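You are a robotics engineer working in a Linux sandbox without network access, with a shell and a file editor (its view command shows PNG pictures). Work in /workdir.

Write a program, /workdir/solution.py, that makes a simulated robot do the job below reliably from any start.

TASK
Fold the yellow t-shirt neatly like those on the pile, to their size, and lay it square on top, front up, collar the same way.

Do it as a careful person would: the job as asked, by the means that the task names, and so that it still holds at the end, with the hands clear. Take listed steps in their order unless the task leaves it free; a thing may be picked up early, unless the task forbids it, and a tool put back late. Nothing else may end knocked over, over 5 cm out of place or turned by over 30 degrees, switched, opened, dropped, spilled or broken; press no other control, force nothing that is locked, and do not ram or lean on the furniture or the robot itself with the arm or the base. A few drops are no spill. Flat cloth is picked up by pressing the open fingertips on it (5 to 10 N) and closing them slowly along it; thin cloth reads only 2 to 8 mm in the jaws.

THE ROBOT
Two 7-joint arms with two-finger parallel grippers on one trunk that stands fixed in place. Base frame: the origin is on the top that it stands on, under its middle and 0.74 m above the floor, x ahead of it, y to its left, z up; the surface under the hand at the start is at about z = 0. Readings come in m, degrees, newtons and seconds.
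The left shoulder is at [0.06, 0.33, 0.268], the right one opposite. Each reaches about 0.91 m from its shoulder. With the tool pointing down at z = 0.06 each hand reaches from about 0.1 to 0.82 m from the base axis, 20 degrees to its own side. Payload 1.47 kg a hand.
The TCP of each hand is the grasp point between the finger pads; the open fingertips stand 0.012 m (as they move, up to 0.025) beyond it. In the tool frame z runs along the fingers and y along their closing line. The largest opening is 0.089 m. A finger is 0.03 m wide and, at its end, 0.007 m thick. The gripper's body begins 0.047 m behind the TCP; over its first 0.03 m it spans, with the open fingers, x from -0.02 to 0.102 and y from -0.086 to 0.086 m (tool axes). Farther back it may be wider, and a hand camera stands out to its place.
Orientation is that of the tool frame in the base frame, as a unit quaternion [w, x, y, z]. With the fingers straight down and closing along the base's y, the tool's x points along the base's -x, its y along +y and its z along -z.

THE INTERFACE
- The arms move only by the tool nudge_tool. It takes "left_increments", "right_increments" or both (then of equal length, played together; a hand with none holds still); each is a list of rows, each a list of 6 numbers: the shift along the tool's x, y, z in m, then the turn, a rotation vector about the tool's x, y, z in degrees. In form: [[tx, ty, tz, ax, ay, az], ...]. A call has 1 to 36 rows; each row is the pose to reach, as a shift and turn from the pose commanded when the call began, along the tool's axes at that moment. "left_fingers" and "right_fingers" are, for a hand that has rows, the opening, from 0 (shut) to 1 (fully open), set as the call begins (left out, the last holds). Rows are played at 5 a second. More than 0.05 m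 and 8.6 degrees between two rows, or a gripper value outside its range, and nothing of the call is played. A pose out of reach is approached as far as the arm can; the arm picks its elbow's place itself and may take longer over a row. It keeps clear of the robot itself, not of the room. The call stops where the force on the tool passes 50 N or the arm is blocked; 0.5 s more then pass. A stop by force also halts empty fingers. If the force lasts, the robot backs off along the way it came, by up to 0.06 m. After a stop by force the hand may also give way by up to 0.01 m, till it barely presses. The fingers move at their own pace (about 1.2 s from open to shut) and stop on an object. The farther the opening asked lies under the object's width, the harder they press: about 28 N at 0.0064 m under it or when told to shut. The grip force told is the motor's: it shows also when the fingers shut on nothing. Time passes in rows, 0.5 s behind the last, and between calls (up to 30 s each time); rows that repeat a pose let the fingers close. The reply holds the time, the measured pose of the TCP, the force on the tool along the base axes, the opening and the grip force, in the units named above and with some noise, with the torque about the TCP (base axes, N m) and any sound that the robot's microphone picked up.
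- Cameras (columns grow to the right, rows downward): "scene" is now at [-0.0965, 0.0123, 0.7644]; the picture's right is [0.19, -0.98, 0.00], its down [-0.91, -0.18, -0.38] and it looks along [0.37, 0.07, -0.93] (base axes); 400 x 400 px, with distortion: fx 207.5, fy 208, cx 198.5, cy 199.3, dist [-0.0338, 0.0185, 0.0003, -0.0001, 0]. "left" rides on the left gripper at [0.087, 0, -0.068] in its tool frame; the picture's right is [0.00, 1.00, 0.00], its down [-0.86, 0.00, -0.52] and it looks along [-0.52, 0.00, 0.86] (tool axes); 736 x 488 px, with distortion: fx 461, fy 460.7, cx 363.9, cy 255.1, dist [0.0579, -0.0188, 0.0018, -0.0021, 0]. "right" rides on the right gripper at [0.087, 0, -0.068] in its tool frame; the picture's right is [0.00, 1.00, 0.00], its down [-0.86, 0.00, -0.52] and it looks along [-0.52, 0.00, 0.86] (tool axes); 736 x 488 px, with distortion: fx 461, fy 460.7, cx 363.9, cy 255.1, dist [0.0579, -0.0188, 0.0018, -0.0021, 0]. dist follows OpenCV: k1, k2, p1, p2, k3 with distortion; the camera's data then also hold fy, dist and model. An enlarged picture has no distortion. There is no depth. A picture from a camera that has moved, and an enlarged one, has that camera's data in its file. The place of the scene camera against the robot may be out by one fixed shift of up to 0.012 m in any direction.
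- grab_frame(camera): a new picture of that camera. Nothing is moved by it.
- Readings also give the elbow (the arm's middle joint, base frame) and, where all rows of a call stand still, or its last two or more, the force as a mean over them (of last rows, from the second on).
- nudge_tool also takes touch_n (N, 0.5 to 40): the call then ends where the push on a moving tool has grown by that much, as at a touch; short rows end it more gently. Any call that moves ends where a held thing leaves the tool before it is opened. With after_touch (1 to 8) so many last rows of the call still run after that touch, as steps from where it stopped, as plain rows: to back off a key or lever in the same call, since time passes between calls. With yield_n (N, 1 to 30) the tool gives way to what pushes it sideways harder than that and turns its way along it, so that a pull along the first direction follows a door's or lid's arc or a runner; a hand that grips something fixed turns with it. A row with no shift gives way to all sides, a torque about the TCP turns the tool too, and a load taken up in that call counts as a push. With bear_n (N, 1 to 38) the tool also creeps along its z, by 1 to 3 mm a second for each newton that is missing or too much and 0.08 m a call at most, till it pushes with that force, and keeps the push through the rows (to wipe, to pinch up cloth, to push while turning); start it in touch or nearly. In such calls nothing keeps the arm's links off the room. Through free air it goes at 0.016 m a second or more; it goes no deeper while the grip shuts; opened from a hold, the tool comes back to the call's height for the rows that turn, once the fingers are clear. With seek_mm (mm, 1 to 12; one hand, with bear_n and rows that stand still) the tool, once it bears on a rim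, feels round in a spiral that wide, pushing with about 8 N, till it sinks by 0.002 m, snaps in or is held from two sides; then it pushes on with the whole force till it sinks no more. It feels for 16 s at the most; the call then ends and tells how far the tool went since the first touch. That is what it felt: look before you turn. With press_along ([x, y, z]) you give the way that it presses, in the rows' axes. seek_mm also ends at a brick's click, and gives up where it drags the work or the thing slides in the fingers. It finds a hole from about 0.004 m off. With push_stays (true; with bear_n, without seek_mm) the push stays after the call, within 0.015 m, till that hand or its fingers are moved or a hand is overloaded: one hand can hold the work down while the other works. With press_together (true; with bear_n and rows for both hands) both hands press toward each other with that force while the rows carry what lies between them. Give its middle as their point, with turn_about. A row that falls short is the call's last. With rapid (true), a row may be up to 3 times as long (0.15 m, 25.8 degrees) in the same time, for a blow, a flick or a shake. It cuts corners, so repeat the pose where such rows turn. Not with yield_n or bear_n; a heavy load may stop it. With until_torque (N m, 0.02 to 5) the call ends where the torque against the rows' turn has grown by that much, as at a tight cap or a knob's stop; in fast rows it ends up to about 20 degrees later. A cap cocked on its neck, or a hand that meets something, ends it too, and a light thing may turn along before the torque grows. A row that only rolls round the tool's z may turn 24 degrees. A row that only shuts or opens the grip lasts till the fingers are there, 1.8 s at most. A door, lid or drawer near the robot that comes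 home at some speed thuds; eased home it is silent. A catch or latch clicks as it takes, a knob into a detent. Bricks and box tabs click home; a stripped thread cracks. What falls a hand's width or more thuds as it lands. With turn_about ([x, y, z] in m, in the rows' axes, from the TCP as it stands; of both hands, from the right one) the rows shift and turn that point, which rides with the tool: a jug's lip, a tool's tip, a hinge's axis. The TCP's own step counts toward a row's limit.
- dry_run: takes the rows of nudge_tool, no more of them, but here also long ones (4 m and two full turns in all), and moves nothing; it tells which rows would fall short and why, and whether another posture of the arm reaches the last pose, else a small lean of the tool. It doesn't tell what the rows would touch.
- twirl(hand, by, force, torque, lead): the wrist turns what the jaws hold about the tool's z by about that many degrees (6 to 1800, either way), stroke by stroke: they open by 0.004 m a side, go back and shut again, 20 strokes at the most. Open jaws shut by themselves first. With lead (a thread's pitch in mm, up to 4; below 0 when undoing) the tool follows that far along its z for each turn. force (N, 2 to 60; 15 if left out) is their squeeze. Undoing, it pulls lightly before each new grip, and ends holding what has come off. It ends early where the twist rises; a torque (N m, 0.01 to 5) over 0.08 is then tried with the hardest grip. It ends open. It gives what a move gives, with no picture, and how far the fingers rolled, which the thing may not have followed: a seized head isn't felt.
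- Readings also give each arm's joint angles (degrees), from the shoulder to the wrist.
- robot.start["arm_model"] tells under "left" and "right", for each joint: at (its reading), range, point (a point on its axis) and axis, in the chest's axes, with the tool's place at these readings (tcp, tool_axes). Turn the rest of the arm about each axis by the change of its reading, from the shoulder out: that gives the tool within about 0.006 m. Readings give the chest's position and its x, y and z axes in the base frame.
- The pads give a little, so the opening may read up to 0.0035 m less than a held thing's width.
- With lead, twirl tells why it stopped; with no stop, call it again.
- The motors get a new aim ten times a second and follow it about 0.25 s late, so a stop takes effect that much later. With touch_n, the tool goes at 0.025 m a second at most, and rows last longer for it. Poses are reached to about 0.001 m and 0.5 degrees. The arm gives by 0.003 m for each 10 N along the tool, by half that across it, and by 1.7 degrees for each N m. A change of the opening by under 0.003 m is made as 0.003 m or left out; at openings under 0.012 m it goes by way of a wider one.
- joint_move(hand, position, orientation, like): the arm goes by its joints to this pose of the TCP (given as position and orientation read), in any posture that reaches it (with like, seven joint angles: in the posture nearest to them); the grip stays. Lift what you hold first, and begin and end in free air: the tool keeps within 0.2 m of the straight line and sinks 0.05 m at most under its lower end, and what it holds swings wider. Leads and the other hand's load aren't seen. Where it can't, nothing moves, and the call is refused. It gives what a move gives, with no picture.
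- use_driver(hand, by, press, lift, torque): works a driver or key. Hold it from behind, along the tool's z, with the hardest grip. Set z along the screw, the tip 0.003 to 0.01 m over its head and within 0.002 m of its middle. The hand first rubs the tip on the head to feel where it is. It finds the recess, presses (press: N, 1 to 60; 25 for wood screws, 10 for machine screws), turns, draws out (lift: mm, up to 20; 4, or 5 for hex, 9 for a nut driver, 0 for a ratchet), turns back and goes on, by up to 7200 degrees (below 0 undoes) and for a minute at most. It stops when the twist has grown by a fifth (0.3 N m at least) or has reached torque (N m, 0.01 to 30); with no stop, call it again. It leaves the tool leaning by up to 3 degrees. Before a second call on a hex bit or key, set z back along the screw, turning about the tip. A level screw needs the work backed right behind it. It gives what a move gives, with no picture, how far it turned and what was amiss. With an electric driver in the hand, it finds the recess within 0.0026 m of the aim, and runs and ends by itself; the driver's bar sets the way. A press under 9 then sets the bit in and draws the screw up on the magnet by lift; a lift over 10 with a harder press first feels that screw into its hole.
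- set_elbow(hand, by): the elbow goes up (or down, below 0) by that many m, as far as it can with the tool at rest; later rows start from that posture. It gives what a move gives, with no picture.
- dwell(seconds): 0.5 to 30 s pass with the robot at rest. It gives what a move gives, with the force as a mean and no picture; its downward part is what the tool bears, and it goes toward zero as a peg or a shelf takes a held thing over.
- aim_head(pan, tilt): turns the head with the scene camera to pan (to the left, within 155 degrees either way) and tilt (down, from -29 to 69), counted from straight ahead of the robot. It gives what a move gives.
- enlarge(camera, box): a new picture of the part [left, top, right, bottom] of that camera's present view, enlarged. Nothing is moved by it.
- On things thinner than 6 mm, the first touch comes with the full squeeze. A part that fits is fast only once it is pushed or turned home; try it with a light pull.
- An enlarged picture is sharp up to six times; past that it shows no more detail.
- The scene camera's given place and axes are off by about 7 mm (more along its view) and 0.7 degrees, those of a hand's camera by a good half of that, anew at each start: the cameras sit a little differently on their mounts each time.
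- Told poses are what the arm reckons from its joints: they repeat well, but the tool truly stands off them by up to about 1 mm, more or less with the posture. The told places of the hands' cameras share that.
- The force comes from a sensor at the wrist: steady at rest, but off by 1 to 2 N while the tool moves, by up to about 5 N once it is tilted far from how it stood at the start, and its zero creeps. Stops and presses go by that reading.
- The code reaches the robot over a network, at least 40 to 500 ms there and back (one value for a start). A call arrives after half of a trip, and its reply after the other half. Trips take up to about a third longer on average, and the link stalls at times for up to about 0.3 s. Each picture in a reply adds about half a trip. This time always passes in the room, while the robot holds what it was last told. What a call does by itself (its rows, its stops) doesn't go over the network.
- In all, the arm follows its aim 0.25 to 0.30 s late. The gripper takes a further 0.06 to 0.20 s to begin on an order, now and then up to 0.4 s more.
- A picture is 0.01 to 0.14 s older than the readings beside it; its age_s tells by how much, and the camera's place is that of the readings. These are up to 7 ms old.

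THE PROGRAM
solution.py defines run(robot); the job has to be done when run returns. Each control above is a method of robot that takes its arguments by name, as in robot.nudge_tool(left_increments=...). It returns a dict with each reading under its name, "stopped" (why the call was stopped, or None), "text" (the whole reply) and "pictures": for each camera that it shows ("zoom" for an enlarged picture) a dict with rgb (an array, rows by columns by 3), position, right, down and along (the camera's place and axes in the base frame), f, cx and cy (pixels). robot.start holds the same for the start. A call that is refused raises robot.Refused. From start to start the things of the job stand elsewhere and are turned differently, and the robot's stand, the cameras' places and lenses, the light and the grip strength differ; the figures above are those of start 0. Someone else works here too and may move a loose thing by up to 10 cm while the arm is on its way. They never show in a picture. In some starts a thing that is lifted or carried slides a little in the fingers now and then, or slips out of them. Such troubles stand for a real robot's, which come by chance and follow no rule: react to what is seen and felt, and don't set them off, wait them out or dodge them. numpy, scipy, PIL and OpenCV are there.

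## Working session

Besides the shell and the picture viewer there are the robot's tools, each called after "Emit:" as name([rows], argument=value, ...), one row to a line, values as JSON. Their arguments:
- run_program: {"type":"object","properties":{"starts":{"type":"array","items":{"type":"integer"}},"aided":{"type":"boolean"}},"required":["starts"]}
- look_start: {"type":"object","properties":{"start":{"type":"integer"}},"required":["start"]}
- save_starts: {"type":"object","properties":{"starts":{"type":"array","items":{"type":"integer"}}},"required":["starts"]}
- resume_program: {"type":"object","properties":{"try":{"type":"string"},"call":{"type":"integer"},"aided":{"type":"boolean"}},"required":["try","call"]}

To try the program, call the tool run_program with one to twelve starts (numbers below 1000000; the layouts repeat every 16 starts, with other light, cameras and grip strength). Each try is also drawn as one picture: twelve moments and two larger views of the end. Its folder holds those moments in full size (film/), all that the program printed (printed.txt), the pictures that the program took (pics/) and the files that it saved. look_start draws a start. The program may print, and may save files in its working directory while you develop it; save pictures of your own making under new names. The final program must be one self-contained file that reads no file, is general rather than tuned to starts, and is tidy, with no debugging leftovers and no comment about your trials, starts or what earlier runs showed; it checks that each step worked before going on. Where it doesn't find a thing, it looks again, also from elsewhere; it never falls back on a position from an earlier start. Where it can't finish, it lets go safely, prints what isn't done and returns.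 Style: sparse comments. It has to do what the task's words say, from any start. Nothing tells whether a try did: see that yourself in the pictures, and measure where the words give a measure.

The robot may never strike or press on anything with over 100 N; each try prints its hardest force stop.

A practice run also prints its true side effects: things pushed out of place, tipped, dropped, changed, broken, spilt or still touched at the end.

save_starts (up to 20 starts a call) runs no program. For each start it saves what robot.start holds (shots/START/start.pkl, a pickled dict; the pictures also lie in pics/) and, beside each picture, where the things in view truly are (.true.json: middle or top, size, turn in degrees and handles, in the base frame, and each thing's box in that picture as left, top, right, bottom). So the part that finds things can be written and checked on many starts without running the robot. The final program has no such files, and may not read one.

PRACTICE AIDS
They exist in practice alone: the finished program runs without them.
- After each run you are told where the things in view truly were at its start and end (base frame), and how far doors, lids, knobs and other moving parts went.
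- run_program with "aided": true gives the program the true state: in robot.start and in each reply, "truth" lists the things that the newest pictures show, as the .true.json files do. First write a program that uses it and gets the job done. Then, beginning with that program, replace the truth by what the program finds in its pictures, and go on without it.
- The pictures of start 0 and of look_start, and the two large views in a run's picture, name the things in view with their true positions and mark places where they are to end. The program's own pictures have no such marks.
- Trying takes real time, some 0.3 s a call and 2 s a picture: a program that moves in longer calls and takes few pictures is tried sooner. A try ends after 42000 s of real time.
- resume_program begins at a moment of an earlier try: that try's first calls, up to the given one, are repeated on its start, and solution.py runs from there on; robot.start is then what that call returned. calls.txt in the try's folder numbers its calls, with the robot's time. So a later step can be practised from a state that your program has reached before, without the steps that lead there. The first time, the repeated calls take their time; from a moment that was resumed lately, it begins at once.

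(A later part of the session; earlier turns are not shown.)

View /tmp/m.png

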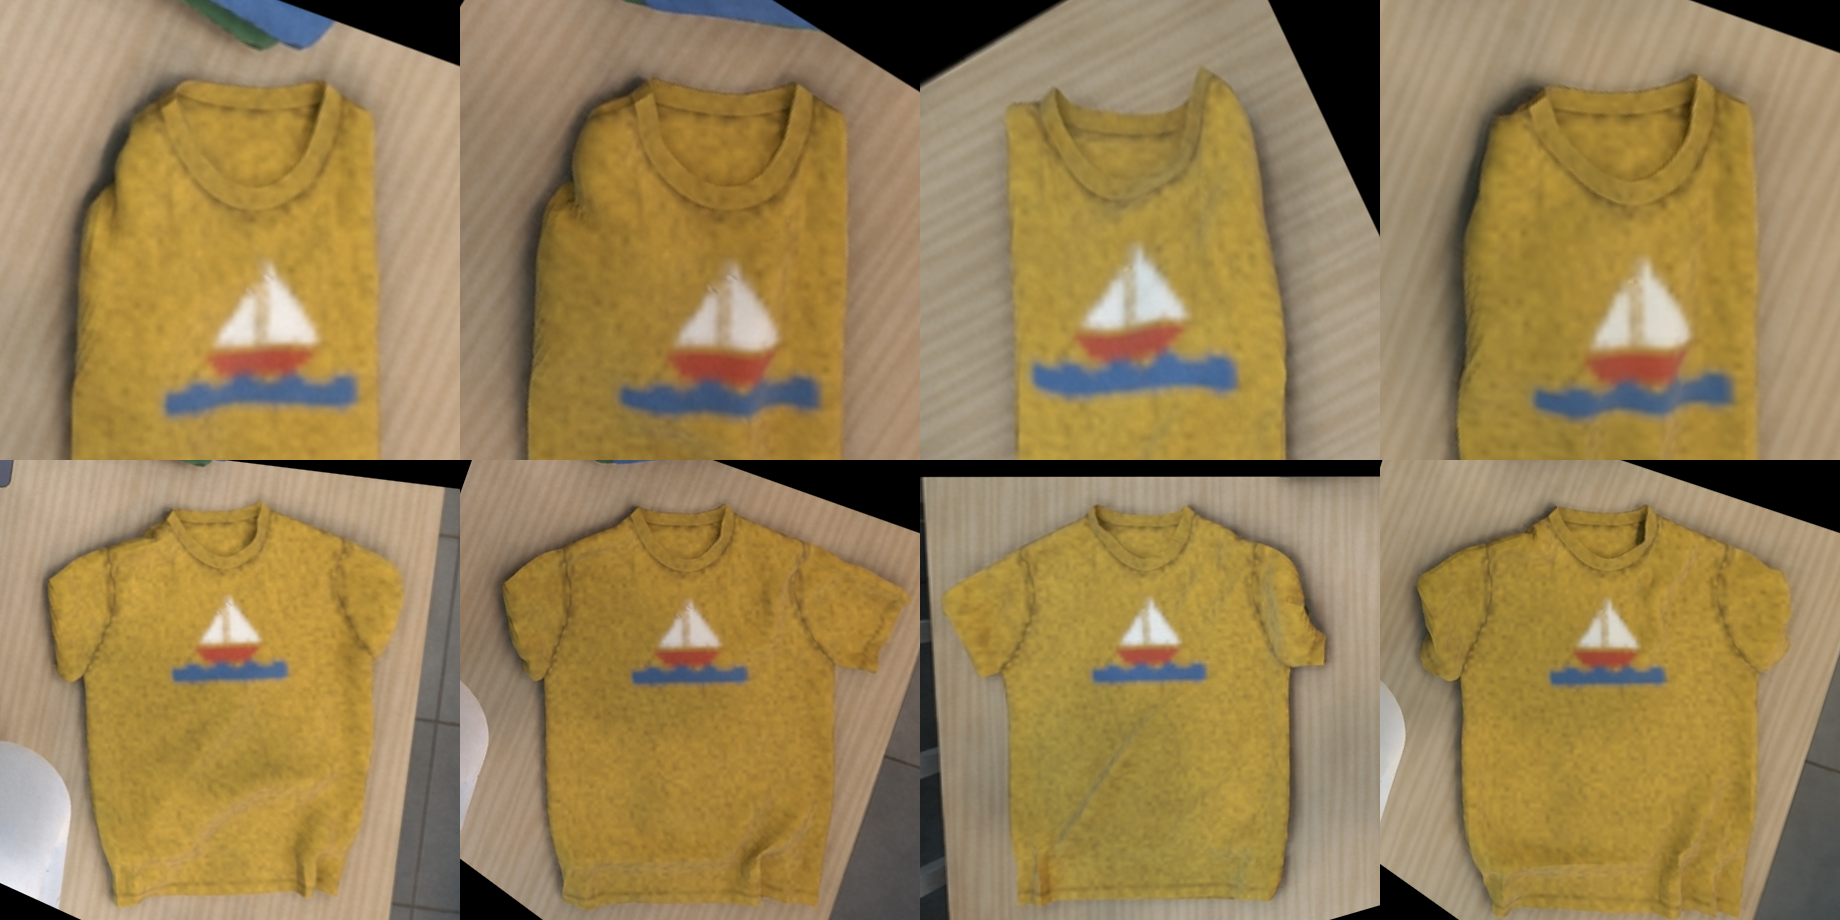

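```bash
cd /workdir; wc -l solution.py dev/p?.py; cmp solution.py dev/old/final_e20.py && echo same
```

```text
  1203 solution.py
   307 dev/p1.py
   106 dev/p2.py
   382 dev/p3.py
   173 dev/p4.py
   224 dev/p5.py
    11 dev/p6.py
    13 dev/pk.py
  2419 total
same
```

```bash
cd /workdir/dev; cat p1.py p2.py
```

```text
"""Spread the yellow t-shirt front up, tuck its sides under, and lay it on the pile folded in half."""
import cv2
import numpy as np
from scipy import linalg, ndimage, optimize, stats
from scipy.spatial.transform import Rotation

HANDS = ("left", "right")
SIDE = {"left": 1, "right": -1}
BASE = {"left": np.array([0.06, 0.33]), "right": np.array([0.06, -0.33])}
SHOULDER_Z = 0.268
UPPER_ARM, FOREARM = 0.298, 0.351
TIP = 0.0243            # fingertips beyond the TCP, with the jaws nearly shut
WRIST = 0.271           # fingertips to the wrist, along the tool
WRIST_OFFSET = 0.076
MAX_TWIST = 166.0       # of the hand against the arm's direction
OPEN = 0.089

# Balls that stand for the robot's shape: x, y, z and radius.
HAND_BALLS = np.array([[0, 0, -0.02, 0.022], [0, 0.035, -0.08, 0.028], [0, -0.035, -0.08, 0.028],
                       [0, 0, -0.12, 0.045], [0.048, 0, -0.1, 0.03], [0.082, 0, -0.1, 0.035],
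                       [0, 0, -0.19, 0.047], [0, 0, -0.27, 0.055]])
FIXED_BALLS = {hand: np.array([[0, 0, z, 0.035] for z in np.arange(0.02, 0.4, 0.06)] + [[-0.08, 0, 0.78, 0.09]]
                              + [[*base, z, 0.07] for base in BASE.values() for z in (0.04, 0.15)]
                              + [[*base, 0.26, 0.085 if owner == hand else 0.1] for owner, base in BASE.items()])
               for hand in HANDS}


class Trouble(Exception):
    """A step did not work."""


def unit(deg):
    return np.stack([np.cos(np.radians(deg)), np.sin(np.radians(deg))], -1)


def angle(v):
    return np.degrees(np.arctan2(v[..., 1], v[..., 0]))


def wrap(deg, period=360.0):
    return (deg + period / 2) % period - period / 2


def norm(v):
    return np.sqrt(np.sum(np.square(v), -1))


def dot(a, b):
    return np.sum(a * b, -1)


def left_of(v):
    return np.stack([-v[..., 1], v[..., 0]], -1)


def over(x):
    return np.maximum(x, 0)


def joined(*parts):
    """Joins vectors and numbers along the last axis; the first part is a vector."""
    parts = [np.asarray(part, float) for part in parts]
    shape = np.broadcast_shapes(parts[0].shape[:-1], *(part.shape for part in parts[1:]))
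    return np.concatenate([np.broadcast_to(parts[0], shape + parts[0].shape[-1:]),
                           *(np.broadcast_to(part, shape)[..., None] for part in parts[1:])], -1)


def inside(polygon, points):
    """How far the points lie inside a convex polygon; negative outside."""
    edges = np.roll(polygon, -1, 0) - polygon
    normals = left_of(edges) / norm(edges)[:, None] * np.sign(dot(left_of(edges[0]), edges[1]))
    return np.min(points @ normals.T - dot(polygon, normals), -1)


# A pose is [x, y, z of the fingertips, heading of the hand camera, lean of the fingers along x and y].

def axes(poses):
    """The tool's x, y and z axes, as rows."""
    lean = np.radians(poses[..., 4:])
    tilt = norm(lean)
    z = joined(np.sinc(tilt / np.pi)[..., None] * lean, -np.cos(tilt))
    flat = joined(unit(poses[..., 3]), 0)
    x = flat - (dot(flat, z) / (1 - z[..., 2]))[..., None] * (z - (0, 0, 1))
    return np.stack([x, np.cross(z, x), z], -2)


def azimuth(hand, xy):
    return angle(np.asarray(xy)[..., :2] - BASE[hand])


def skeleton(hand, tips, pointing):
    """Elbow and wrist from the shoulder, and by how much the arm is overstretched or the elbow swings back."""
    flange = tips - (*BASE[hand], SHOULDER_Z) - WRIST * pointing
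    out = joined(flange[..., :2] / norm(flange[..., :2])[..., None], 0)
    aside = out - pointing * dot(out, pointing)[..., None]
    wrist = flange - WRIST_OFFSET * aside / norm(aside)[..., None]
    span = norm(wrist)
    rise = np.arctan2(wrist[..., 2], dot(wrist, out)) + np.arccos(
        np.clip((UPPER_ARM ** 2 + span ** 2 - FOREARM ** 2) / (2 * UPPER_ARM * span), -1, 1))
    elbow = UPPER_ARM * joined(out[..., :2] * np.cos(rise)[..., None], np.sin(rise))
    return elbow, wrist, over(span - 0.635) + over(0.125 - span) + over(-0.135 - dot(elbow, out))


def upright(hand, tips, heading):
    """The most upright poses in reach."""
    out = unit(azimuth(hand, tips))
    tilts = np.arange(-36.0, 46.0, 3.0)
    pointing = joined(out[..., None, :] * np.sin(np.radians(tilts))[:, None], -np.cos(np.radians(tilts)))
    strain = skeleton(hand, np.asarray(tips)[..., None, :], pointing)[2]
    tilt = tilts[np.argmin(strain + 2e-4 * abs(tilts), -1)]
    return joined(tips, heading, tilt * out[..., 0], tilt * out[..., 1])


def overlap(a, b):
    """How deep two sets of balls reach into each other."""
    a, b = a[..., :, None, :], b[..., None, :, :]
    return np.max(a[..., 3] + b[..., 3] - norm(a[..., :3] - b[..., :3]), (-1, -2))


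def faults(table, poses, slack=0):
    """What speaks against these poses of the hands, in metres. The slack is room that they can still make between them."""
    found, balls = [], []
    for hand, pose in poses.items():
        frame = axes(pose)
        elbow, wrist, strain = skeleton(hand, pose[..., :3], frame[..., 2, :])
        grip = joined(pose[..., None, :3] + HAND_BALLS[:, :3] @ frame, HAND_BALLS[:, 3])
        links = np.stack([elbow * 0.5] + [elbow + t * (wrist - elbow) for t in (0, 0.25, 0.5, 0.75, 1)], -2)
        balls.append(np.concatenate([grip, joined(links + (*BASE[hand], SHOULDER_Z), 0.06)], -2))
        twist = abs(pose[..., 3] - angle(wrist))
        beyond = np.max(grip[..., 3] - inside(table, grip[..., :2]), -1)
        found += [3 * strain, over(overlap(grip, FIXED_BALLS[hand]) + 0.02), 0.003 * over(twist - MAX_TWIST), 3 * over(beyond)]
    if len(balls) == 2:
        depth = overlap(*balls) - slack
        found.append(over(depth + 0.02) + 5 * over(depth - 0.025))
    return np.stack(found, -1)


def eased(table, wished, still, level=False, stiff=False):
    """Bends the headings and leans of the paths as far as their faults demand.

    The hands in still stand where they are. With level, the fingertips end at one height.
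    With stiff, the hands give way mainly by leaning along their closing lines.
    """
    hands, start = list(wished), np.stack(list(wished.values()), 1)
    count, size = len(start), 3 * len(hands)

    def poses(bend):
        bent = start + np.concatenate([0 * bend, bend], -1)
        return {hand: bent[..., k, :] for k, hand in enumerate(hands)}

    def errors(bend):
        paths = poses(bend)
        rest = {hand: np.broadcast_to(pose, bend.shape[:-2] + (6,)) for hand, pose in still.items()}
        tilts = [dot(path[..., 4:], left_of(unit(path[..., 3]))) for path in paths.values()]
        uneven = 5 * level * (np.arange(count) == count - 1)[:, None] * np.stack(tilts, -1)
        twists = 0.5 * bend[..., 0], 1.5 * dot(bend[..., 1:], unit(start[..., 3]))
        return np.concatenate([1000 * faults(table, {**paths, **rest}), uneven, *(stiff * twist for twist in twists)], -1)

    if abs(errors(np.zeros((count, len(hands), 3)))).max() < 1:
        return wished
    smooth = np.kron(np.vstack([0.1 * np.eye(count), 0.4 * (np.eye(count) - np.eye(count, k=-1))]), np.eye(size))

    def residuals(x):
        return np.concatenate([errors(x.reshape(count, -1, 3)).ravel(), smooth @ x])

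    def slopes(x):
        tries = errors(x.reshape(count, -1, 3) + 0.2 * np.eye(size + 1, size).reshape(size + 1, 1, -1, 3))
        return np.vstack([linalg.block_diag(*np.moveaxis(tries[:-1] - tries[-1], 0, -1) / 0.2), smooth])

    plain = np.stack([upright(hand, path[:, :3], path[:, 3]) - path for hand, path in wished.items()], 1)[..., 3:]
    first = min((share * plain.ravel() for share in (0, 0.5, 1)), key=lambda x: norm(residuals(x)))
    best = optimize.least_squares(residuals, first, slopes, x_scale=10, ftol=2e-4, max_nfev=50)
    return poses(best.x.reshape(count, -1, 3))


def stepped(now, goals, step, turn):
    """Cuts the hands' ways from now through their goals into rows of limited size."""
    keys = np.stack([np.vstack([now[hand], *way]) for hand, way in goals.items()], 1)
    rows = []
    for a, b in zip(keys, keys[1:]):
        tilt = np.radians(np.maximum(norm(a[:, 4:]), norm(b[:, 4:])))
        swing = norm((b - a)[:, 3:]) * np.sqrt(1 + np.sin(tilt / 2))
        count = max(1, int(np.ceil(max(norm((b - a)[:, :3]).max() / step, swing.max() / turn))))
        rows += list(np.linspace(a, b, count + 1)[1:])
    return dict(zip(goals, np.moveaxis(rows, 1, 0)))


class Arms:
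    """Moves the two hands through poses in the base frame."""

    def __init__(self, robot, table):
        self.robot = robot
        self.table = table
        self.state = robot.start

    def call(self, name, **args):
        reply = getattr(self.robot, name)(**args)
        if "left_position" in reply:
            self.state = reply
        return reply

    def frame(self, hand):
        w, x, y, z = self.state[hand + "_orientation"]
        return np.array(self.state[hand + "_position"]), Rotation.from_quat([x, y, z, w])

    def pose(self, hand):
        tcp, turn = self.frame(hand)
        axis = turn.apply([0, 0, 1])
        lean = axis[:2] / max(norm(axis[:2]), 1e-9) * np.degrees(np.arccos(np.clip(-axis[2], -1, 1)))
        erect = Rotation.from_rotvec([-lean[1], lean[0], 0], degrees=True) * turn
        rough = azimuth(hand, tcp) + SIDE[hand] * self.state[hand + "_joint angles"][6]
        heading = rough + wrap(angle(erect.apply([1, 0, 0])) - rough)
        return np.array([*(tcp + TIP * axis), heading, *lean])

    def poses(self):
        return {hand: self.pose(hand) for hand in HANDS}

    def width(self, hand):
        return self.state[hand + "_width"]

    def force(self, hand):
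        return np.array(self.state[hand + "_force"])

    def play(self, paths, opening=None, **options):
        """Runs one pose a row. Returns why the robot stopped, or None."""
        for first in range(0, max(map(len, paths.values())), 36):
            args = dict(options)
            for hand, path in paths.items():
                tcp, turn = self.frame(hand)
                path = path[first:first + 36]
                frames = axes(path)
                shifts = turn.inv().apply(path[:, :3] - TIP * frames[:, 2] - tcp)
                turns = (turn.inv() * Rotation.from_matrix(frames.transpose(0, 2, 1))).as_rotvec(degrees=True)
                args[hand + "_increments"] = np.hstack([shifts, turns]).tolist()
                if opening is not None:
                    args[hand + "_fingers"] = opening / OPEN
            stopped = self.call("nudge_tool", **args)["stopped"]
            if stopped:
                return stopped
        return None

    def swivel(self, hand):
        """How far the elbow has drifted from its highest place."""
        pose = self.pose(hand)
        elbow = skeleton(hand, pose[:3], axes(pose)[2])[0] + (*BASE[hand], SHOULDER_Z)
        return norm(elbow - self.state[hand + "_elbow"])

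    def raise_elbows(self, paths):
        """Takes the drift out of an elbow that could swing back into the room on this path. Returns whether one had drifted."""
        drifted = False
        for hand, path in paths.items():
            room = skeleton(hand, path[:, :3], axes(path)[:, 2])[0][:, 0].min() + BASE[hand][0]
            if self.swivel(hand) > np.clip(room + 0.03, 0.025, 0.09):
                self.call("set_elbow", hand=hand, by=0.15)
                drifted = True
        return drifted

    def move(self, goals, opening=None, step=0.045, level=False, stiff=False, **options):
        """Takes each hand through its list of poses, in step with the other."""
        now = self.poses()
        still = {hand: now[hand] for hand in HANDS if hand not in goals}
        paths = eased(self.table, stepped(now, goals, step, 6.5), still, level, stiff)
        drift = np.max([abs(np.gradient(azimuth(hand, np.vstack([now[hand], path])))[1:])
                        * np.interp(norm(path[:, :2] - BASE[hand]), (0.3, 0.45), (1, 0.3))
                        for hand, path in paths.items()], 0)
        legs = (np.cumsum(drift) * 0.999 / (drift.sum() + 1e-9) * np.ceil(drift.sum() / 22)).astype(int)
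        for rows in np.split(np.arange(len(legs)), np.flatnonzero(np.diff(legs)) + 1):
            stopped = self.follow({hand: path[rows] for hand, path in paths.items()}, opening, **options)
            if stopped:
                return stopped
        return None

    def follow(self, paths, opening, **options):
        """Plays the paths, and their rest again where the hands fell short because an elbow had drifted."""
        self.raise_elbows(paths)
        for _ in range(2):
            stopped = self.play(stepped(self.poses(), paths, 0.046, 8.2), opening, **options)
            misses = np.max([norm(path[:, :3] - self.pose(hand)[:3]) for hand, path in paths.items()], 0)
            paths = {hand: path[np.argmin(misses):] for hand, path in paths.items()}
            if stopped or misses[-1] < 0.02 or not self.raise_elbows(paths):
                break
        return stopped

    def travel(self, hand, pose):
        """Takes an empty hand through free air, and ends with the elbow at its highest."""
        ends = np.array([self.pose(hand), pose])
        ways, reach = np.linspace(*azimuth(hand, ends), 12), np.linspace(*norm(ends[:, :2] - BASE[hand]), 12)
        arc = np.linspace(*ends, 12)
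        arc[:, :2] = BASE[hand] + reach[:, None] * unit(ways)
        risk = faults(self.table, {name: arc if name == hand else np.tile(self.pose(name), (12, 1)) for name in HANDS}).sum(-1)
        if risk.max() < risk[[0, -1]].max() + 0.005:
            frame = axes(pose)
            x, y, z, w = Rotation.from_matrix(frame.T).as_quat()
            like = [-SIDE[hand] * ways[-1], -20, 0, 120, 0, 80, SIDE[hand] * (pose[3] - ways[-1])]
            try:
                return self.call("joint_move", hand=hand, position=(pose[:3] - TIP * frame[2]).tolist(),
                                 orientation=[w, x, y, z], like=like)["stopped"]
            except self.robot.Refused:
                pass
        return self.move({hand: [pose]})

    def stay(self, hands, rows, opening=None, **options):
        for hand in hands:
            options[hand + "_increments"] = [[0.0] * 6] * rows
            if opening is not None:
                options[hand + "_fingers"] = opening / OPEN
        return self.call("nudge_tool", **options)["stopped"]


def project(camera, points):
    turn = np.array([camera["right"], camera["down"], camera["along"]])
    x, y, z = np.moveaxis((points - np.asarray(camera["position"])) @ turn.T, -1, 0)
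    x, y = x / np.maximum(z, 1e-3), y / np.maximum(z, 1e-3)
    if camera.get("dist") is not None:
        k1, k2, p1, p2, k3 = camera["dist"]
        r2 = np.minimum(x * x + y * y, 3.0)
        scale = 1 + k1 * r2 + k2 * r2 ** 2 + k3 * r2 ** 3
        x, y = (x * scale + 2 * p1 * x * y + p2 * (r2 + 2 * x * x),
                y * scale + p1 * (r2 + 2 * y * y) + 2 * p2 * x * y)
    return np.stack([camera["f"] * x + camera["cx"], camera.get("fy", camera["f"]) * y + camera["cy"]], -1)


def corrected(camera, fix):
    turn = Rotation.from_rotvec(fix[3:])
    return {**camera, "position": camera["position"] + fix[:3],
            **{name: turn.apply(camera[name]) for name in ("right", "down", "along")}}


def sample(picture, points):
    uv = project(picture, points).astype(np.float32)
    return cv2.remap(picture["rgb"], uv[..., 0], uv[..., 1], cv2.INTER_LINEAR)


def tint(rgb):
    """Logarithms of red over green, blue over green, and green."""
    log = np.log(cv2.GaussianBlur(rgb.astype(np.float32), (0, 0), 0.7) + 4)
    return np.stack([log[..., 0] - log[..., 1], log[..., 2] - log[..., 1], log[..., 1]], -1)


def disc(radius):
    return cv2.getStructuringElement(cv2.MORPH_ELLIPSE, (2 * radius + 1,) * 2)


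def opened(mask, radius):
    return cv2.morphologyEx(mask.astype(np.uint8), cv2.MORPH_OPEN, disc(radius)) > 0


def closed(mask, radius):
    return cv2.morphologyEx(mask.astype(np.uint8), cv2.MORPH_CLOSE, disc(radius)) > 0


def largest(mask):
    labels, count = ndimage.label(mask)
    return labels == 1 + np.argmax(np.bincount(labels.ravel())[1:]) if count else mask


class Grid:
    """A square raster on the table: rows run along x, columns along y."""

    def __init__(self, centre, half, cell):
        self.cell = cell
        self.origin = np.asarray(centre, float) - half
        self.size = int(round(2 * half / cell))
        self.xy = self.origin + cell * np.moveaxis(np.indices((self.size,) * 2), 0, -1)

    def draw(self, polygon):
        mask = np.zeros((self.size,) * 2, np.uint8)
        corners = np.round((polygon - self.origin)[:, ::-1] / self.cell * 16).astype(np.int32)
        return cv2.fillPoly(mask, [corners], 1, shift=4) > 0

    def outline(self, mask):
        contours, _ = cv2.findContours(mask.astype(np.uint8), cv2.RETR_EXTERNAL, cv2.CHAIN_APPROX_NONE)
        if not contours:
            raise Trouble("the picture shows no cloth there")
        return self.origin + self.cell * max(contours, key=len)[:, 0, ::-1]

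    def read(self, values, points):
        index = np.moveaxis((points - self.origin) / self.cell, -1, 0)
        return ndimage.map_coordinates(values, index, order=1, mode="nearest")


def find_table(picture):
    """The table top's corners and its tint."""
    grid = Grid((0.25, 0.0), 1.0, 0.005)
    colour = tint(sample(picture, joined(grid.xy, 0)))
    wood = np.median(colour[np.all(abs(grid.xy - (0.32, 0)) < (0.2, 0.3), -1)], 0)
    smooth = cv2.GaussianBlur(colour, (0, 0), 1.0)
    edge = np.sqrt(sum(np.sum(g ** 2, -1) for g in np.gradient(smooth, axis=(0, 1))))
    top = largest(opened(np.all(abs(colour - wood) < (0.08, 0.1, 0.45), -1) & (edge < 0.025), 3))
    centre, size, turn = cv2.minAreaRect(grid.xy[top].astype(np.float32))
    return cv2.boxPoints((centre, (size[0] + 0.015, size[1] + 0.015), turn)).astype(float), wood


def find_tips(picture, pose):
    """Where an edge of the shut fingertips is, where the picture shows it, and how well it matches."""
    across, along = np.meshgrid(0.0005 * np.arange(-120, 121), 0.0005 * np.arange(-150, 91))
    points = pose[:3] + joined([-0.007], across, along) @ axes(pose)
    light = sample(picture, points).max(-1).astype(np.float32)
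    dark = -np.clip(light / max(np.percentile(light, 70), 1), 0.35, 0.7)
    y, z = across[90:166, 80:161], along[90:166, 80:161]
    shape = (abs(y) < 0.006) & (z < 0) | (abs(y) < 0.013) & (z < -0.0125)
    score = cv2.matchTemplate(dark.astype(np.float32), shape.astype(np.float32), cv2.TM_CCOEFF_NORMED)
    row, column = np.unravel_index(np.argmax(score), score.shape)
    return points[150, 120], points[row + 60, column + 40], score.max()


def camera_fix(sightings):
    """The shift and turn of the scene camera that explain where the fingertips were seen."""
    def errors(fix):
        misses = [(project(corrected(picture, fix), true) - project(picture, seen)) / picture["f"] / 0.0015
                  for picture, true, seen in sightings]
        return np.concatenate([*misses, fix[:3] / 0.008, fix[3:] / 0.012])
    return optimize.least_squares(errors, np.zeros(6), x_scale=0.01, loss="soft_l1").x
```

```bash
cd /workdir/dev; cat p3.py
```

```text
CLOTH_TOP, PILE_TOP, PACKET_TOP = 0.008, 0.042, 0.06
LENGTH = 0.435          # of the shirt, from its neck to its hem
HULL = 0.162            # from the neck down to the hull of the printed boat
SAIL_SLANT = 10.0       # the larger sail stands to one side of the mast
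# Half of the flat shirt's outline: across from its middle line, and down from its neck.
HALF_SHIRT = np.array([(0.054, 0), (0.13, 0.04), (0.215, 0.085), (0.185, 0.175), (0.157, 0.18), (0.157, LENGTH)])
SHIRT = np.vstack([HALF_SHIRT, HALF_SHIRT[::-1] * (-1, 1)])
STRIP = np.array([(0.054, 0), (0.085, 0.02), (0.085, LENGTH), (-0.085, LENGTH), (-0.085, 0.02), (-0.054, 0)])
SQUARE = np.array([(1, 1), (1, -1), (-1, -1), (-1, 1)])
BOTH = np.array([1, -1])


class Frame:
    """Places on a shirt: across to the left of its collar's direction, and down from its neck."""

    def __init__(self, neck, heading):
        self.neck, self.heading = np.asarray(neck, float), np.asarray(heading, float)
        self.up = unit(heading)
        self.across = left_of(self.up)

    def __getitem__(self, index):
        return Frame(self.neck[index], self.heading[index])

    def at(self, across, down):
        return self.neck + np.asarray(across)[..., None] * self.across - np.asarray(down)[..., None] * self.up

    def local(self, points):
        return dot(points - self.neck, self.across), dot(self.neck - points, self.up)


class Pile(Frame):
    def __init__(self, neck, heading, width, length):
        super().__init__(neck, heading)
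        self.width, self.length = width, length
        self.corners = self.at(SQUARE[:, 0] * width / 2, (1 + SQUARE[:, 1]) * length / 2)


def yellow(colour):
    return (colour[..., 1] < -0.28) & (colour[..., 0] > -0.1)


def blue(colour):
    return (colour[..., 1] > 0.35) & (colour[..., 0] < -0.25) & (colour[..., 1] + 0.35 * colour[..., 0] > 0.2)


def red(colour):
    return colour[..., 0] > 0.4


def white(colour):
    return (colour[..., 1] > 0.05) & (colour[..., 2] > 0.05) & (colour[..., 0] > -0.22)


def bare(colour):
    return np.all(abs(colour - (0, 0, -0.2)) < (0.08, 0.1, 0.45), -1)


def find_boat(grid, colour, mask):
    """The rough frame of a shirt whose print shows, or None."""
    hull = largest(opened(red(colour) & mask, 1))
    if hull.sum() * grid.cell ** 2 < 4e-4:
        return None
    middle = grid.xy[hull].mean(0)
    sails = opened(white(colour) & mask & (norm(grid.xy - middle) < 0.08), 1)
    if sails.sum() * grid.cell ** 2 < 6e-4:
        return None
    heading = angle(grid.xy[sails].mean(0) - middle) + SAIL_SLANT
    return Frame(middle + HULL * unit(heading), heading)


class Cloth:
    """The yellow shirt as seen from above."""

    def __init__(self, grid, mask, boat=None):
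        self.grid, self.mask, self.boat = grid, mask, boat
        self.points = grid.xy[mask]
        self.outline = grid.outline(mask)
        self.centre, self.area = self.points.mean(0), mask.sum() * grid.cell ** 2
        self.distance = grid.cell * (ndimage.distance_transform_edt(~mask) - ndimage.distance_transform_edt(mask))

    def inward(self, point, reach=0.03):
        way = self.points[norm(self.points - point) < reach].mean(0) - point
        return way / norm(way)

    def farthest(self, way):
        return self.outline[np.argmax(self.outline @ way)]

    def ends(self):
        rim = self.outline[::2]
        return rim[list(np.unravel_index(np.argmax(norm(rim[:, None] - rim)), (len(rim),) * 2))]

    def gaps(self, points):
        """How far the points lie outside the outline; negative inside."""
        return self.grid.read(self.distance, points)

    def reach(self, starts, way):
        """How far the cloth goes on from each start."""
        steps = np.arange(0, 0.5, 0.001)
        return steps[np.argmax(self.gaps(starts[..., None, :] + steps[:, None] * way) > 0, -1)]

    def edge(self, starts, way, inset=0):
        return starts + (self.reach(starts, way) - inset)[..., None] * way

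    def sides(self, frame, downs):
        """How far it reaches to the left and to the right of the frame's middle line."""
        return np.array([self.reach(frame.at(0, downs), side * frame.across) for side in BOTH])

    def fit(self, guess, shape):
        """The frame near the guess in which the shape lies best on the outline."""
        rim = np.concatenate(np.linspace(shape, np.roll(shape, -1, 0), 6, endpoint=False)).T
        fits = [optimize.least_squares(lambda x: self.gaps(Frame(x[:2], x[2]).at(*rim)),
                                       [*(guess.at(0, HULL) + HULL * unit(heading)), heading],
                                       loss="soft_l1", f_scale=0.005, x_scale=(0.01, 0.01, 3))
                for heading in guess.heading + np.array([0, -12, 12])]
        x = min(fits, key=lambda fit: fit.cost).x
        return Frame(x[:2], x[2])

    def collar(self, frame):
        """The middle between the collar's two tips, as (across, down)."""
        across, down = frame.local(self.outline)
        tips = [np.argmin(np.where(abs(side * across - 0.05) < 0.035, down - 0.2 * side * across, 1)) for side in BOTH]
        return across[tips].mean(), down[tips].mean()

    def squared(self, guess, shape, downs):
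        """The frame midway between the sides, with its neck at the collar's end."""
        frame = self.fit(guess, shape)
        left, right = self.sides(frame, downs)
        slope, shift = stats.siegelslopes((left - right) / 2, downs)
        frame = Frame(frame.at(shift, 0), frame.heading - np.degrees(slope))
        return Frame(frame.at(0, self.collar(frame)[1]), frame.heading)

    def off_middle(self, frame):
        return frame.local(self.boat.at(0, HULL))[0] if self.boat else 0.0

    def as_flat(self, guess):
        """Its frame as a spread shirt, and how far it is from lying flat: under 1 is good."""
        downs = np.linspace(0.23, 0.38, 7)
        frame = self.squared(guess, SHIRT, downs)
        lengths = [self.reach(frame.at(0.09 * BOTH, 0.2), way * frame.up) for way in BOTH]
        flaws = [(self.sides(frame, downs) - 0.157) / 0.028, (lengths[0] - 0.175) / 0.025, (lengths[1] + 0.2 - LENGTH) / 0.03,
                 self.off_middle(frame) / 0.016]
        return frame, np.array([np.max(np.abs(flaw)) for flaw in flaws])

    def as_strip(self, guess, width):
        """Its frame with the sides tucked under, and how far it is from a neat strip: under 1 is good."""
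        downs = np.linspace(0.06, 0.39, 12)
        frame = self.squared(guess, STRIP, downs)
        sides = self.sides(frame, downs)
        across, down = frame.local(self.outline)
        flaws = [(sides.sum(0).mean() - width) / 0.022, (abs(across).max() - sides.mean()) / 0.025,
                 (down.max() - LENGTH) / 0.03, self.off_middle(frame) / 0.022]
        return frame, np.abs(flaws)

    def as_packet(self, pile):
        """How far it is from lying neatly on the pile: under 1 is good."""
        across, down = pile.local(self.outline)
        sides = np.median(self.sides(pile, np.linspace(0.05, 0.19, 8)), 1)
        widest = np.array([across.max(), -across.min()])
        misses = [*(sides - pile.width / 2), *(widest - pile.width / 2), *(widest - sides),
                  down.min(), down.max() - pile.length]
        return np.abs([*np.divide(misses, 0.028), wrap(self.boat.heading - pile.heading) / 20 if self.boat else 9])


class Eyes:
    """Finds the pile and the shirt."""

    def __init__(self, arms, wood):
        self.arms, self.wood = arms, wood
        self.fix = np.zeros(6)
        self.scene = None

    def grab(self):
        return corrected(self.arms.call("grab_frame", camera="scene")["pictures"]["scene"], self.fix)

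    def look(self):
        self.scene = self.grab()

    def zoom(self, points):
        uv = project(self.scene, points)
        limit = np.array(self.scene["rgb"].shape[1::-1]) - 1
        half = np.clip(np.ptp(uv, axis=0).max() / 2, 33, limit.min() / 2)
        middle = np.clip((uv.min(0) + uv.max(0)) / 2, half, limit - half)
        box = [int(v) for v in (*(middle - half), *(middle + half))]
        return corrected(self.arms.call("enlarge", camera="scene", box=box)["pictures"]["zoom"], self.fix)

    def colours(self, picture, grid, z):
        return tint(sample(picture, joined(grid.xy, z))) - self.wood

    def patch(self, test, z):
        """The largest patch on the table that passes the test, on a coarse raster."""
        grid = Grid(self.arms.table.mean(0), 0.8, 0.005)
        return grid, largest(closed(opened(test(self.colours(self.scene, grid, z)) & grid.draw(self.arms.table), 1), 4))

    def close_up(self, test, z):
        """A fine raster round that patch, and its colours."""
        coarse, patch = self.patch(test, z)
        if patch.sum() * coarse.cell ** 2 < 0.008:
            raise Trouble(f"the {test.__name__} shirt is not in sight")
        low, high = coarse.xy[patch].min(0) - 0.04, coarse.xy[patch].max(0) + 0.04
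        grid = Grid((low + high) / 2, max(high - low) / 2, 0.0015)
        hull = coarse.outline(cv2.dilate(patch.astype(np.uint8), disc(8)))
        return grid, self.colours(self.zoom(joined(hull, z)), grid, z)

    def moved(self, test, z):
        """Whether a new picture shows the bare table where that patch was."""
        grid, patch = self.patch(test, z)
        return opened(patch & bare(self.colours(self.grab(), grid, z)), 2).sum() * grid.cell ** 2 > 0.0012

    def pile(self):
        grid, colour = self.close_up(blue, PILE_TOP - 0.006)
        top = ndimage.binary_fill_holes(largest(opened(blue(colour), 2)))
        boat = find_boat(grid, colour, cv2.erode(top.astype(np.uint8), disc(10)) > 0)
        if not boat:
            raise Trouble("the front of the pile's top shirt is hidden")
        rim = grid.outline(top)

        def box(heading):
            across, down = Frame((0, 0), heading).local(rim)
            return np.percentile(across, [4, 96]) + (-0.006, 0.006), np.percentile(down, [0.5, 96]) + (-0.005, 0.005)

        heading = min(boat.heading + np.arange(-15, 15, 0.5), key=lambda h: np.prod(np.ptp(box(h), axis=1)))
        across, down = box(heading)
        return Pile(Frame((0, 0), heading).at(across.mean(), down[0]), wrap(heading), np.ptp(across), np.ptp(down))

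    def cloth(self, z):
        grid, colour = self.close_up(yellow, z)
        plain = opened(yellow(colour) & grid.draw(self.arms.table), 1)
        printed = closed(plain, 20) & (red(colour) | blue(colour) | white(colour))
        mask = ndimage.binary_fill_holes(largest(closed(plain | opened(printed, 2), 3)))
        return Cloth(grid, mask, find_boat(grid, colour, mask))

    def carved(self, cloth, hand):
        """Takes away what the hand's camera shows to be bare table, so that raised folds do not widen the outline."""
        rgb = sample(self.arms.call("grab_frame", camera=hand)["pictures"][hand], joined(cloth.grid.xy, 0.004))
        colour, lit = tint(rgb), rgb.max(-1) > 50
        if (lit & ~cloth.mask).sum() < 1000:
            return cloth
        colour -= np.median(colour[lit & ~cloth.mask], 0)
        table = lit & np.all(abs(colour - (0, 0, -0.25)) < (0.12, 0.2, 0.5), -1)
        table = cv2.erode(largest(opened(table, 2)).astype(np.uint8), disc(2)) > 0
        return Cloth(cloth.grid, largest(opened(cloth.mask & ~table, 2)))


# A line is [x, y, z of the middle between the fingertips, turn, width].
# At a turn of 0 the left hand is straight to the left of the right one.

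def line_between(left, right, z):
    return joined((left + right) / 2, z, wrap(angle(left - right) - 90), norm(left - right))


def tips_of(line):
    half = line[..., 4:] / 2 * unit(line[..., 3] + 90)
    return {hand: joined(line[..., :2] + SIDE[hand] * half, line[..., 2]) for hand in HANDS}


def lines_along(frame, facing, width, path):
    """Lines across the frame at each (down, z). With a facing of 1, the left hand is on the frame's left."""
    return [joined(frame.at(0, down), z, wrap(frame.heading + 90 * (facing - 1)), width) for down, z in path]


def within_twist(hand, tips, heading):
    way = azimuth(hand, tips)
    return way + np.clip(heading - way, -MAX_TWIST, MAX_TWIST)


def poses_on(line, offsets, toes):
    """The hands' poses on a line: turned against it by the offsets, with the fingers leaning inward by the toes."""
    poses = {}
    for (hand, tips), toe in zip(tips_of(line).items(), toes):
        heading = within_twist(hand, tips, offsets[hand] + line[..., 3])
        poses[hand] = joined(tips, heading, *toe * unit(line[..., 3] - 90 * SIDE[hand]).T)
    return poses


def toes_of(poses, turn):
    return np.array([dot(poses[hand][..., 4:], unit(turn - 90 * SIDE[hand])).mean() for hand in HANDS])


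def cramp(hand, tips):
    """How much too near the robot the fingertips are for the elbow to stay in front."""
    own, other, post = (norm(tips[..., :2] - at) for at in (BASE[hand], BASE[hand] * (1, -1), 0))
    return (0.02 * over(own - 0.6) + 0.25 * over(0.31 - own) + over(0.27 - own)
            + 0.1 * over(0.32 - other) + over(0.26 - other) + 0.1 * over(0.22 - post))


def grips(table, lines, skew=0):
    """The four ways to pinch at the first line, and what each costs on all lines.

    A way is each hand's heading against the line's turn. With no skew, the jaws close across the line.
    """
    offsets, cost = {}, 0
    for k, line in enumerate(lines):
        line, poses, down = line[..., None, :], {}, k in (0, len(lines) - 1)
        for (hand, tips), flips in zip(tips_of(line).items(), ([0, 0, 180, 180], [0, 180, 0, 180])):
            if k == 0:
                way = azimuth(hand, tips) - line[..., 3]
                offsets[hand] = way + wrap(90 + skew + np.array(flips) - way)
            heading = offsets[hand] + line[..., 3]
            pose = poses[hand] = upright(hand, tips, within_twist(hand, tips, heading))
            lean, uneven = norm(pose[..., 4:]), abs(dot(pose[..., 4:], left_of(unit(heading))))
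            cost = cost + cramp(hand, tips) + 1e-4 * lean + 2e-3 * over(lean - (12 if k == 0 else 30))
            cost = cost + 5e-5 * over(abs(heading - azimuth(hand, tips)) - 130)
            cost = cost + (5e-4 + 1.5e-3 * down) * abs(pose[..., 3] - heading) + 1e-3 * down * uneven
        turn = abs(line[..., 3])
        cost = cost + faults(table, poses, over(0.165 - line[..., 4])).sum(-1) + 2e-4 * over(turn - 60) + 3e-3 * over(turn - 90)
    return offsets, cost


def least_cost(table, *lines, skew=0):
    return grips(table, lines, skew)[1].min(-1)


def crowding(table, pile, points):
    """How far cloth at these points would come too near the table's edge, the pile or the robot."""
    posts = np.array([BASE["left"], BASE["right"], (0.02, 0)])
    rooms = np.min([inside(table, points), -inside(pile.corners, points) - 0.01,
                    np.minimum(points[..., 0] - 0.04, norm(points[..., None, :] - posts).min(-1) - 0.07)], -1)
    return np.tensordot((2, 4, 2), over(0.012 - rooms), 1) + 0.15 * over(0.05 - rooms.min(0))


def placements(table, pile, footprint, hands):
    """Frames in which the footprint (across, down) fits on the table and the hands end clear of the pile, and their costs."""
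    rim = np.concatenate(np.linspace(footprint, np.roll(footprint, -1, 0), 3, endpoint=False))
    points = np.concatenate([rim, (rim[::3] + footprint.mean(0)) / 2, [footprint.mean(0)]])
    x, y, heading = np.mgrid[0.06:0.8:0.02, -0.6:0.61:0.02, -180:180:10].reshape(3, -1)
    frames = Frame(joined(x[:, None], y), heading)
    frames = frames[inside(table, frames.neck) > 0]
    cost = crowding(table, pile, frames[:, None].at(*points.T))
    cost += 4 * over(0.035 + inside(pile.corners, frames[:, None].at(*hands))).max(-1)
    best = np.argsort(cost)[:max(np.sum(cost < 0.02), 2500)]
    return frames[best], cost[best]


class Lay:
    """A way to lay held cloth down: the hands' path as (down, z), and the frames in which it may be run.

    A frame's neck is where the hands end, and its heading is the way they travel.
    The sequel tells what each frame will cost in the next step.
    """

    def __init__(self, table, path, width, frames, costs, sequel=None, skew=0):
        self.table, self.path, self.width, self.sequel, self.skew = table, path, width, sequel, skew
        self.frames, self.costs = frames, costs

    def best(self, facing, start=None):
        """The cheapest plan with this facing, from a pinch at the start line if there is one."""
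        keep = np.flatnonzero(abs(wrap(self.frames.heading + 90 * (facing - 1))) <= 110)[:4000]
        if not len(keep):
            return None
        lines = lines_along(self.frames[keep], facing, self.width, [self.path[k] for k in (0, 2, -1)])
        start = lines[0] if start is None else start
        offsets, cost = grips(self.table, [start, (start + lines[0]) / 2, *lines], self.skew)
        shift = lines[0] - start
        cost = cost + (self.costs[keep] + 0.01 * norm(shift[:, :2]) + 3e-5 * abs(shift[:, 3]))[:, None]
        short = np.argsort(cost.min(-1))[:1200]
        keep, cost = keep[short], cost[short]
        if self.sequel:
            cost = cost + self.sequel(self.frames[keep])[:, None]
        row, way = np.unravel_index(np.argmin(cost), cost.shape)
        offsets = {hand: offsets[hand][..., way] for hand in HANDS}
        return Plan(cost[row, way], start, offsets, self.frames[keep[row]], facing, self.path)

    def plan(self, spots, lead):
        """The best plan to pinch at two spots. The side of them to which lead points goes ahead."""
        starts = [line_between(*ends, 0) for ends in (spots, spots[::-1])]
        plans = [self.best(np.sign(dot(lead, unit(start[3]))), start) for start in starts if abs(start[3]) <= 120]
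        if not any(plans):
            raise Trouble("the hands cannot lay the cloth from there")
        return min(filter(None, plans), key=lambda plan: plan.cost)


class Plan:
    """Where the hands pinch and how they are turned, and the frame in which they then lay the cloth."""

    def __init__(self, cost, line, offsets, frame, facing, path):
        self.cost, self.line, self.offsets = cost, line, offsets
        self.frame, self.facing, self.path = frame, facing, path

    def lines(self, width):
        return lines_along(self.frame, self.facing, width, self.path)
```

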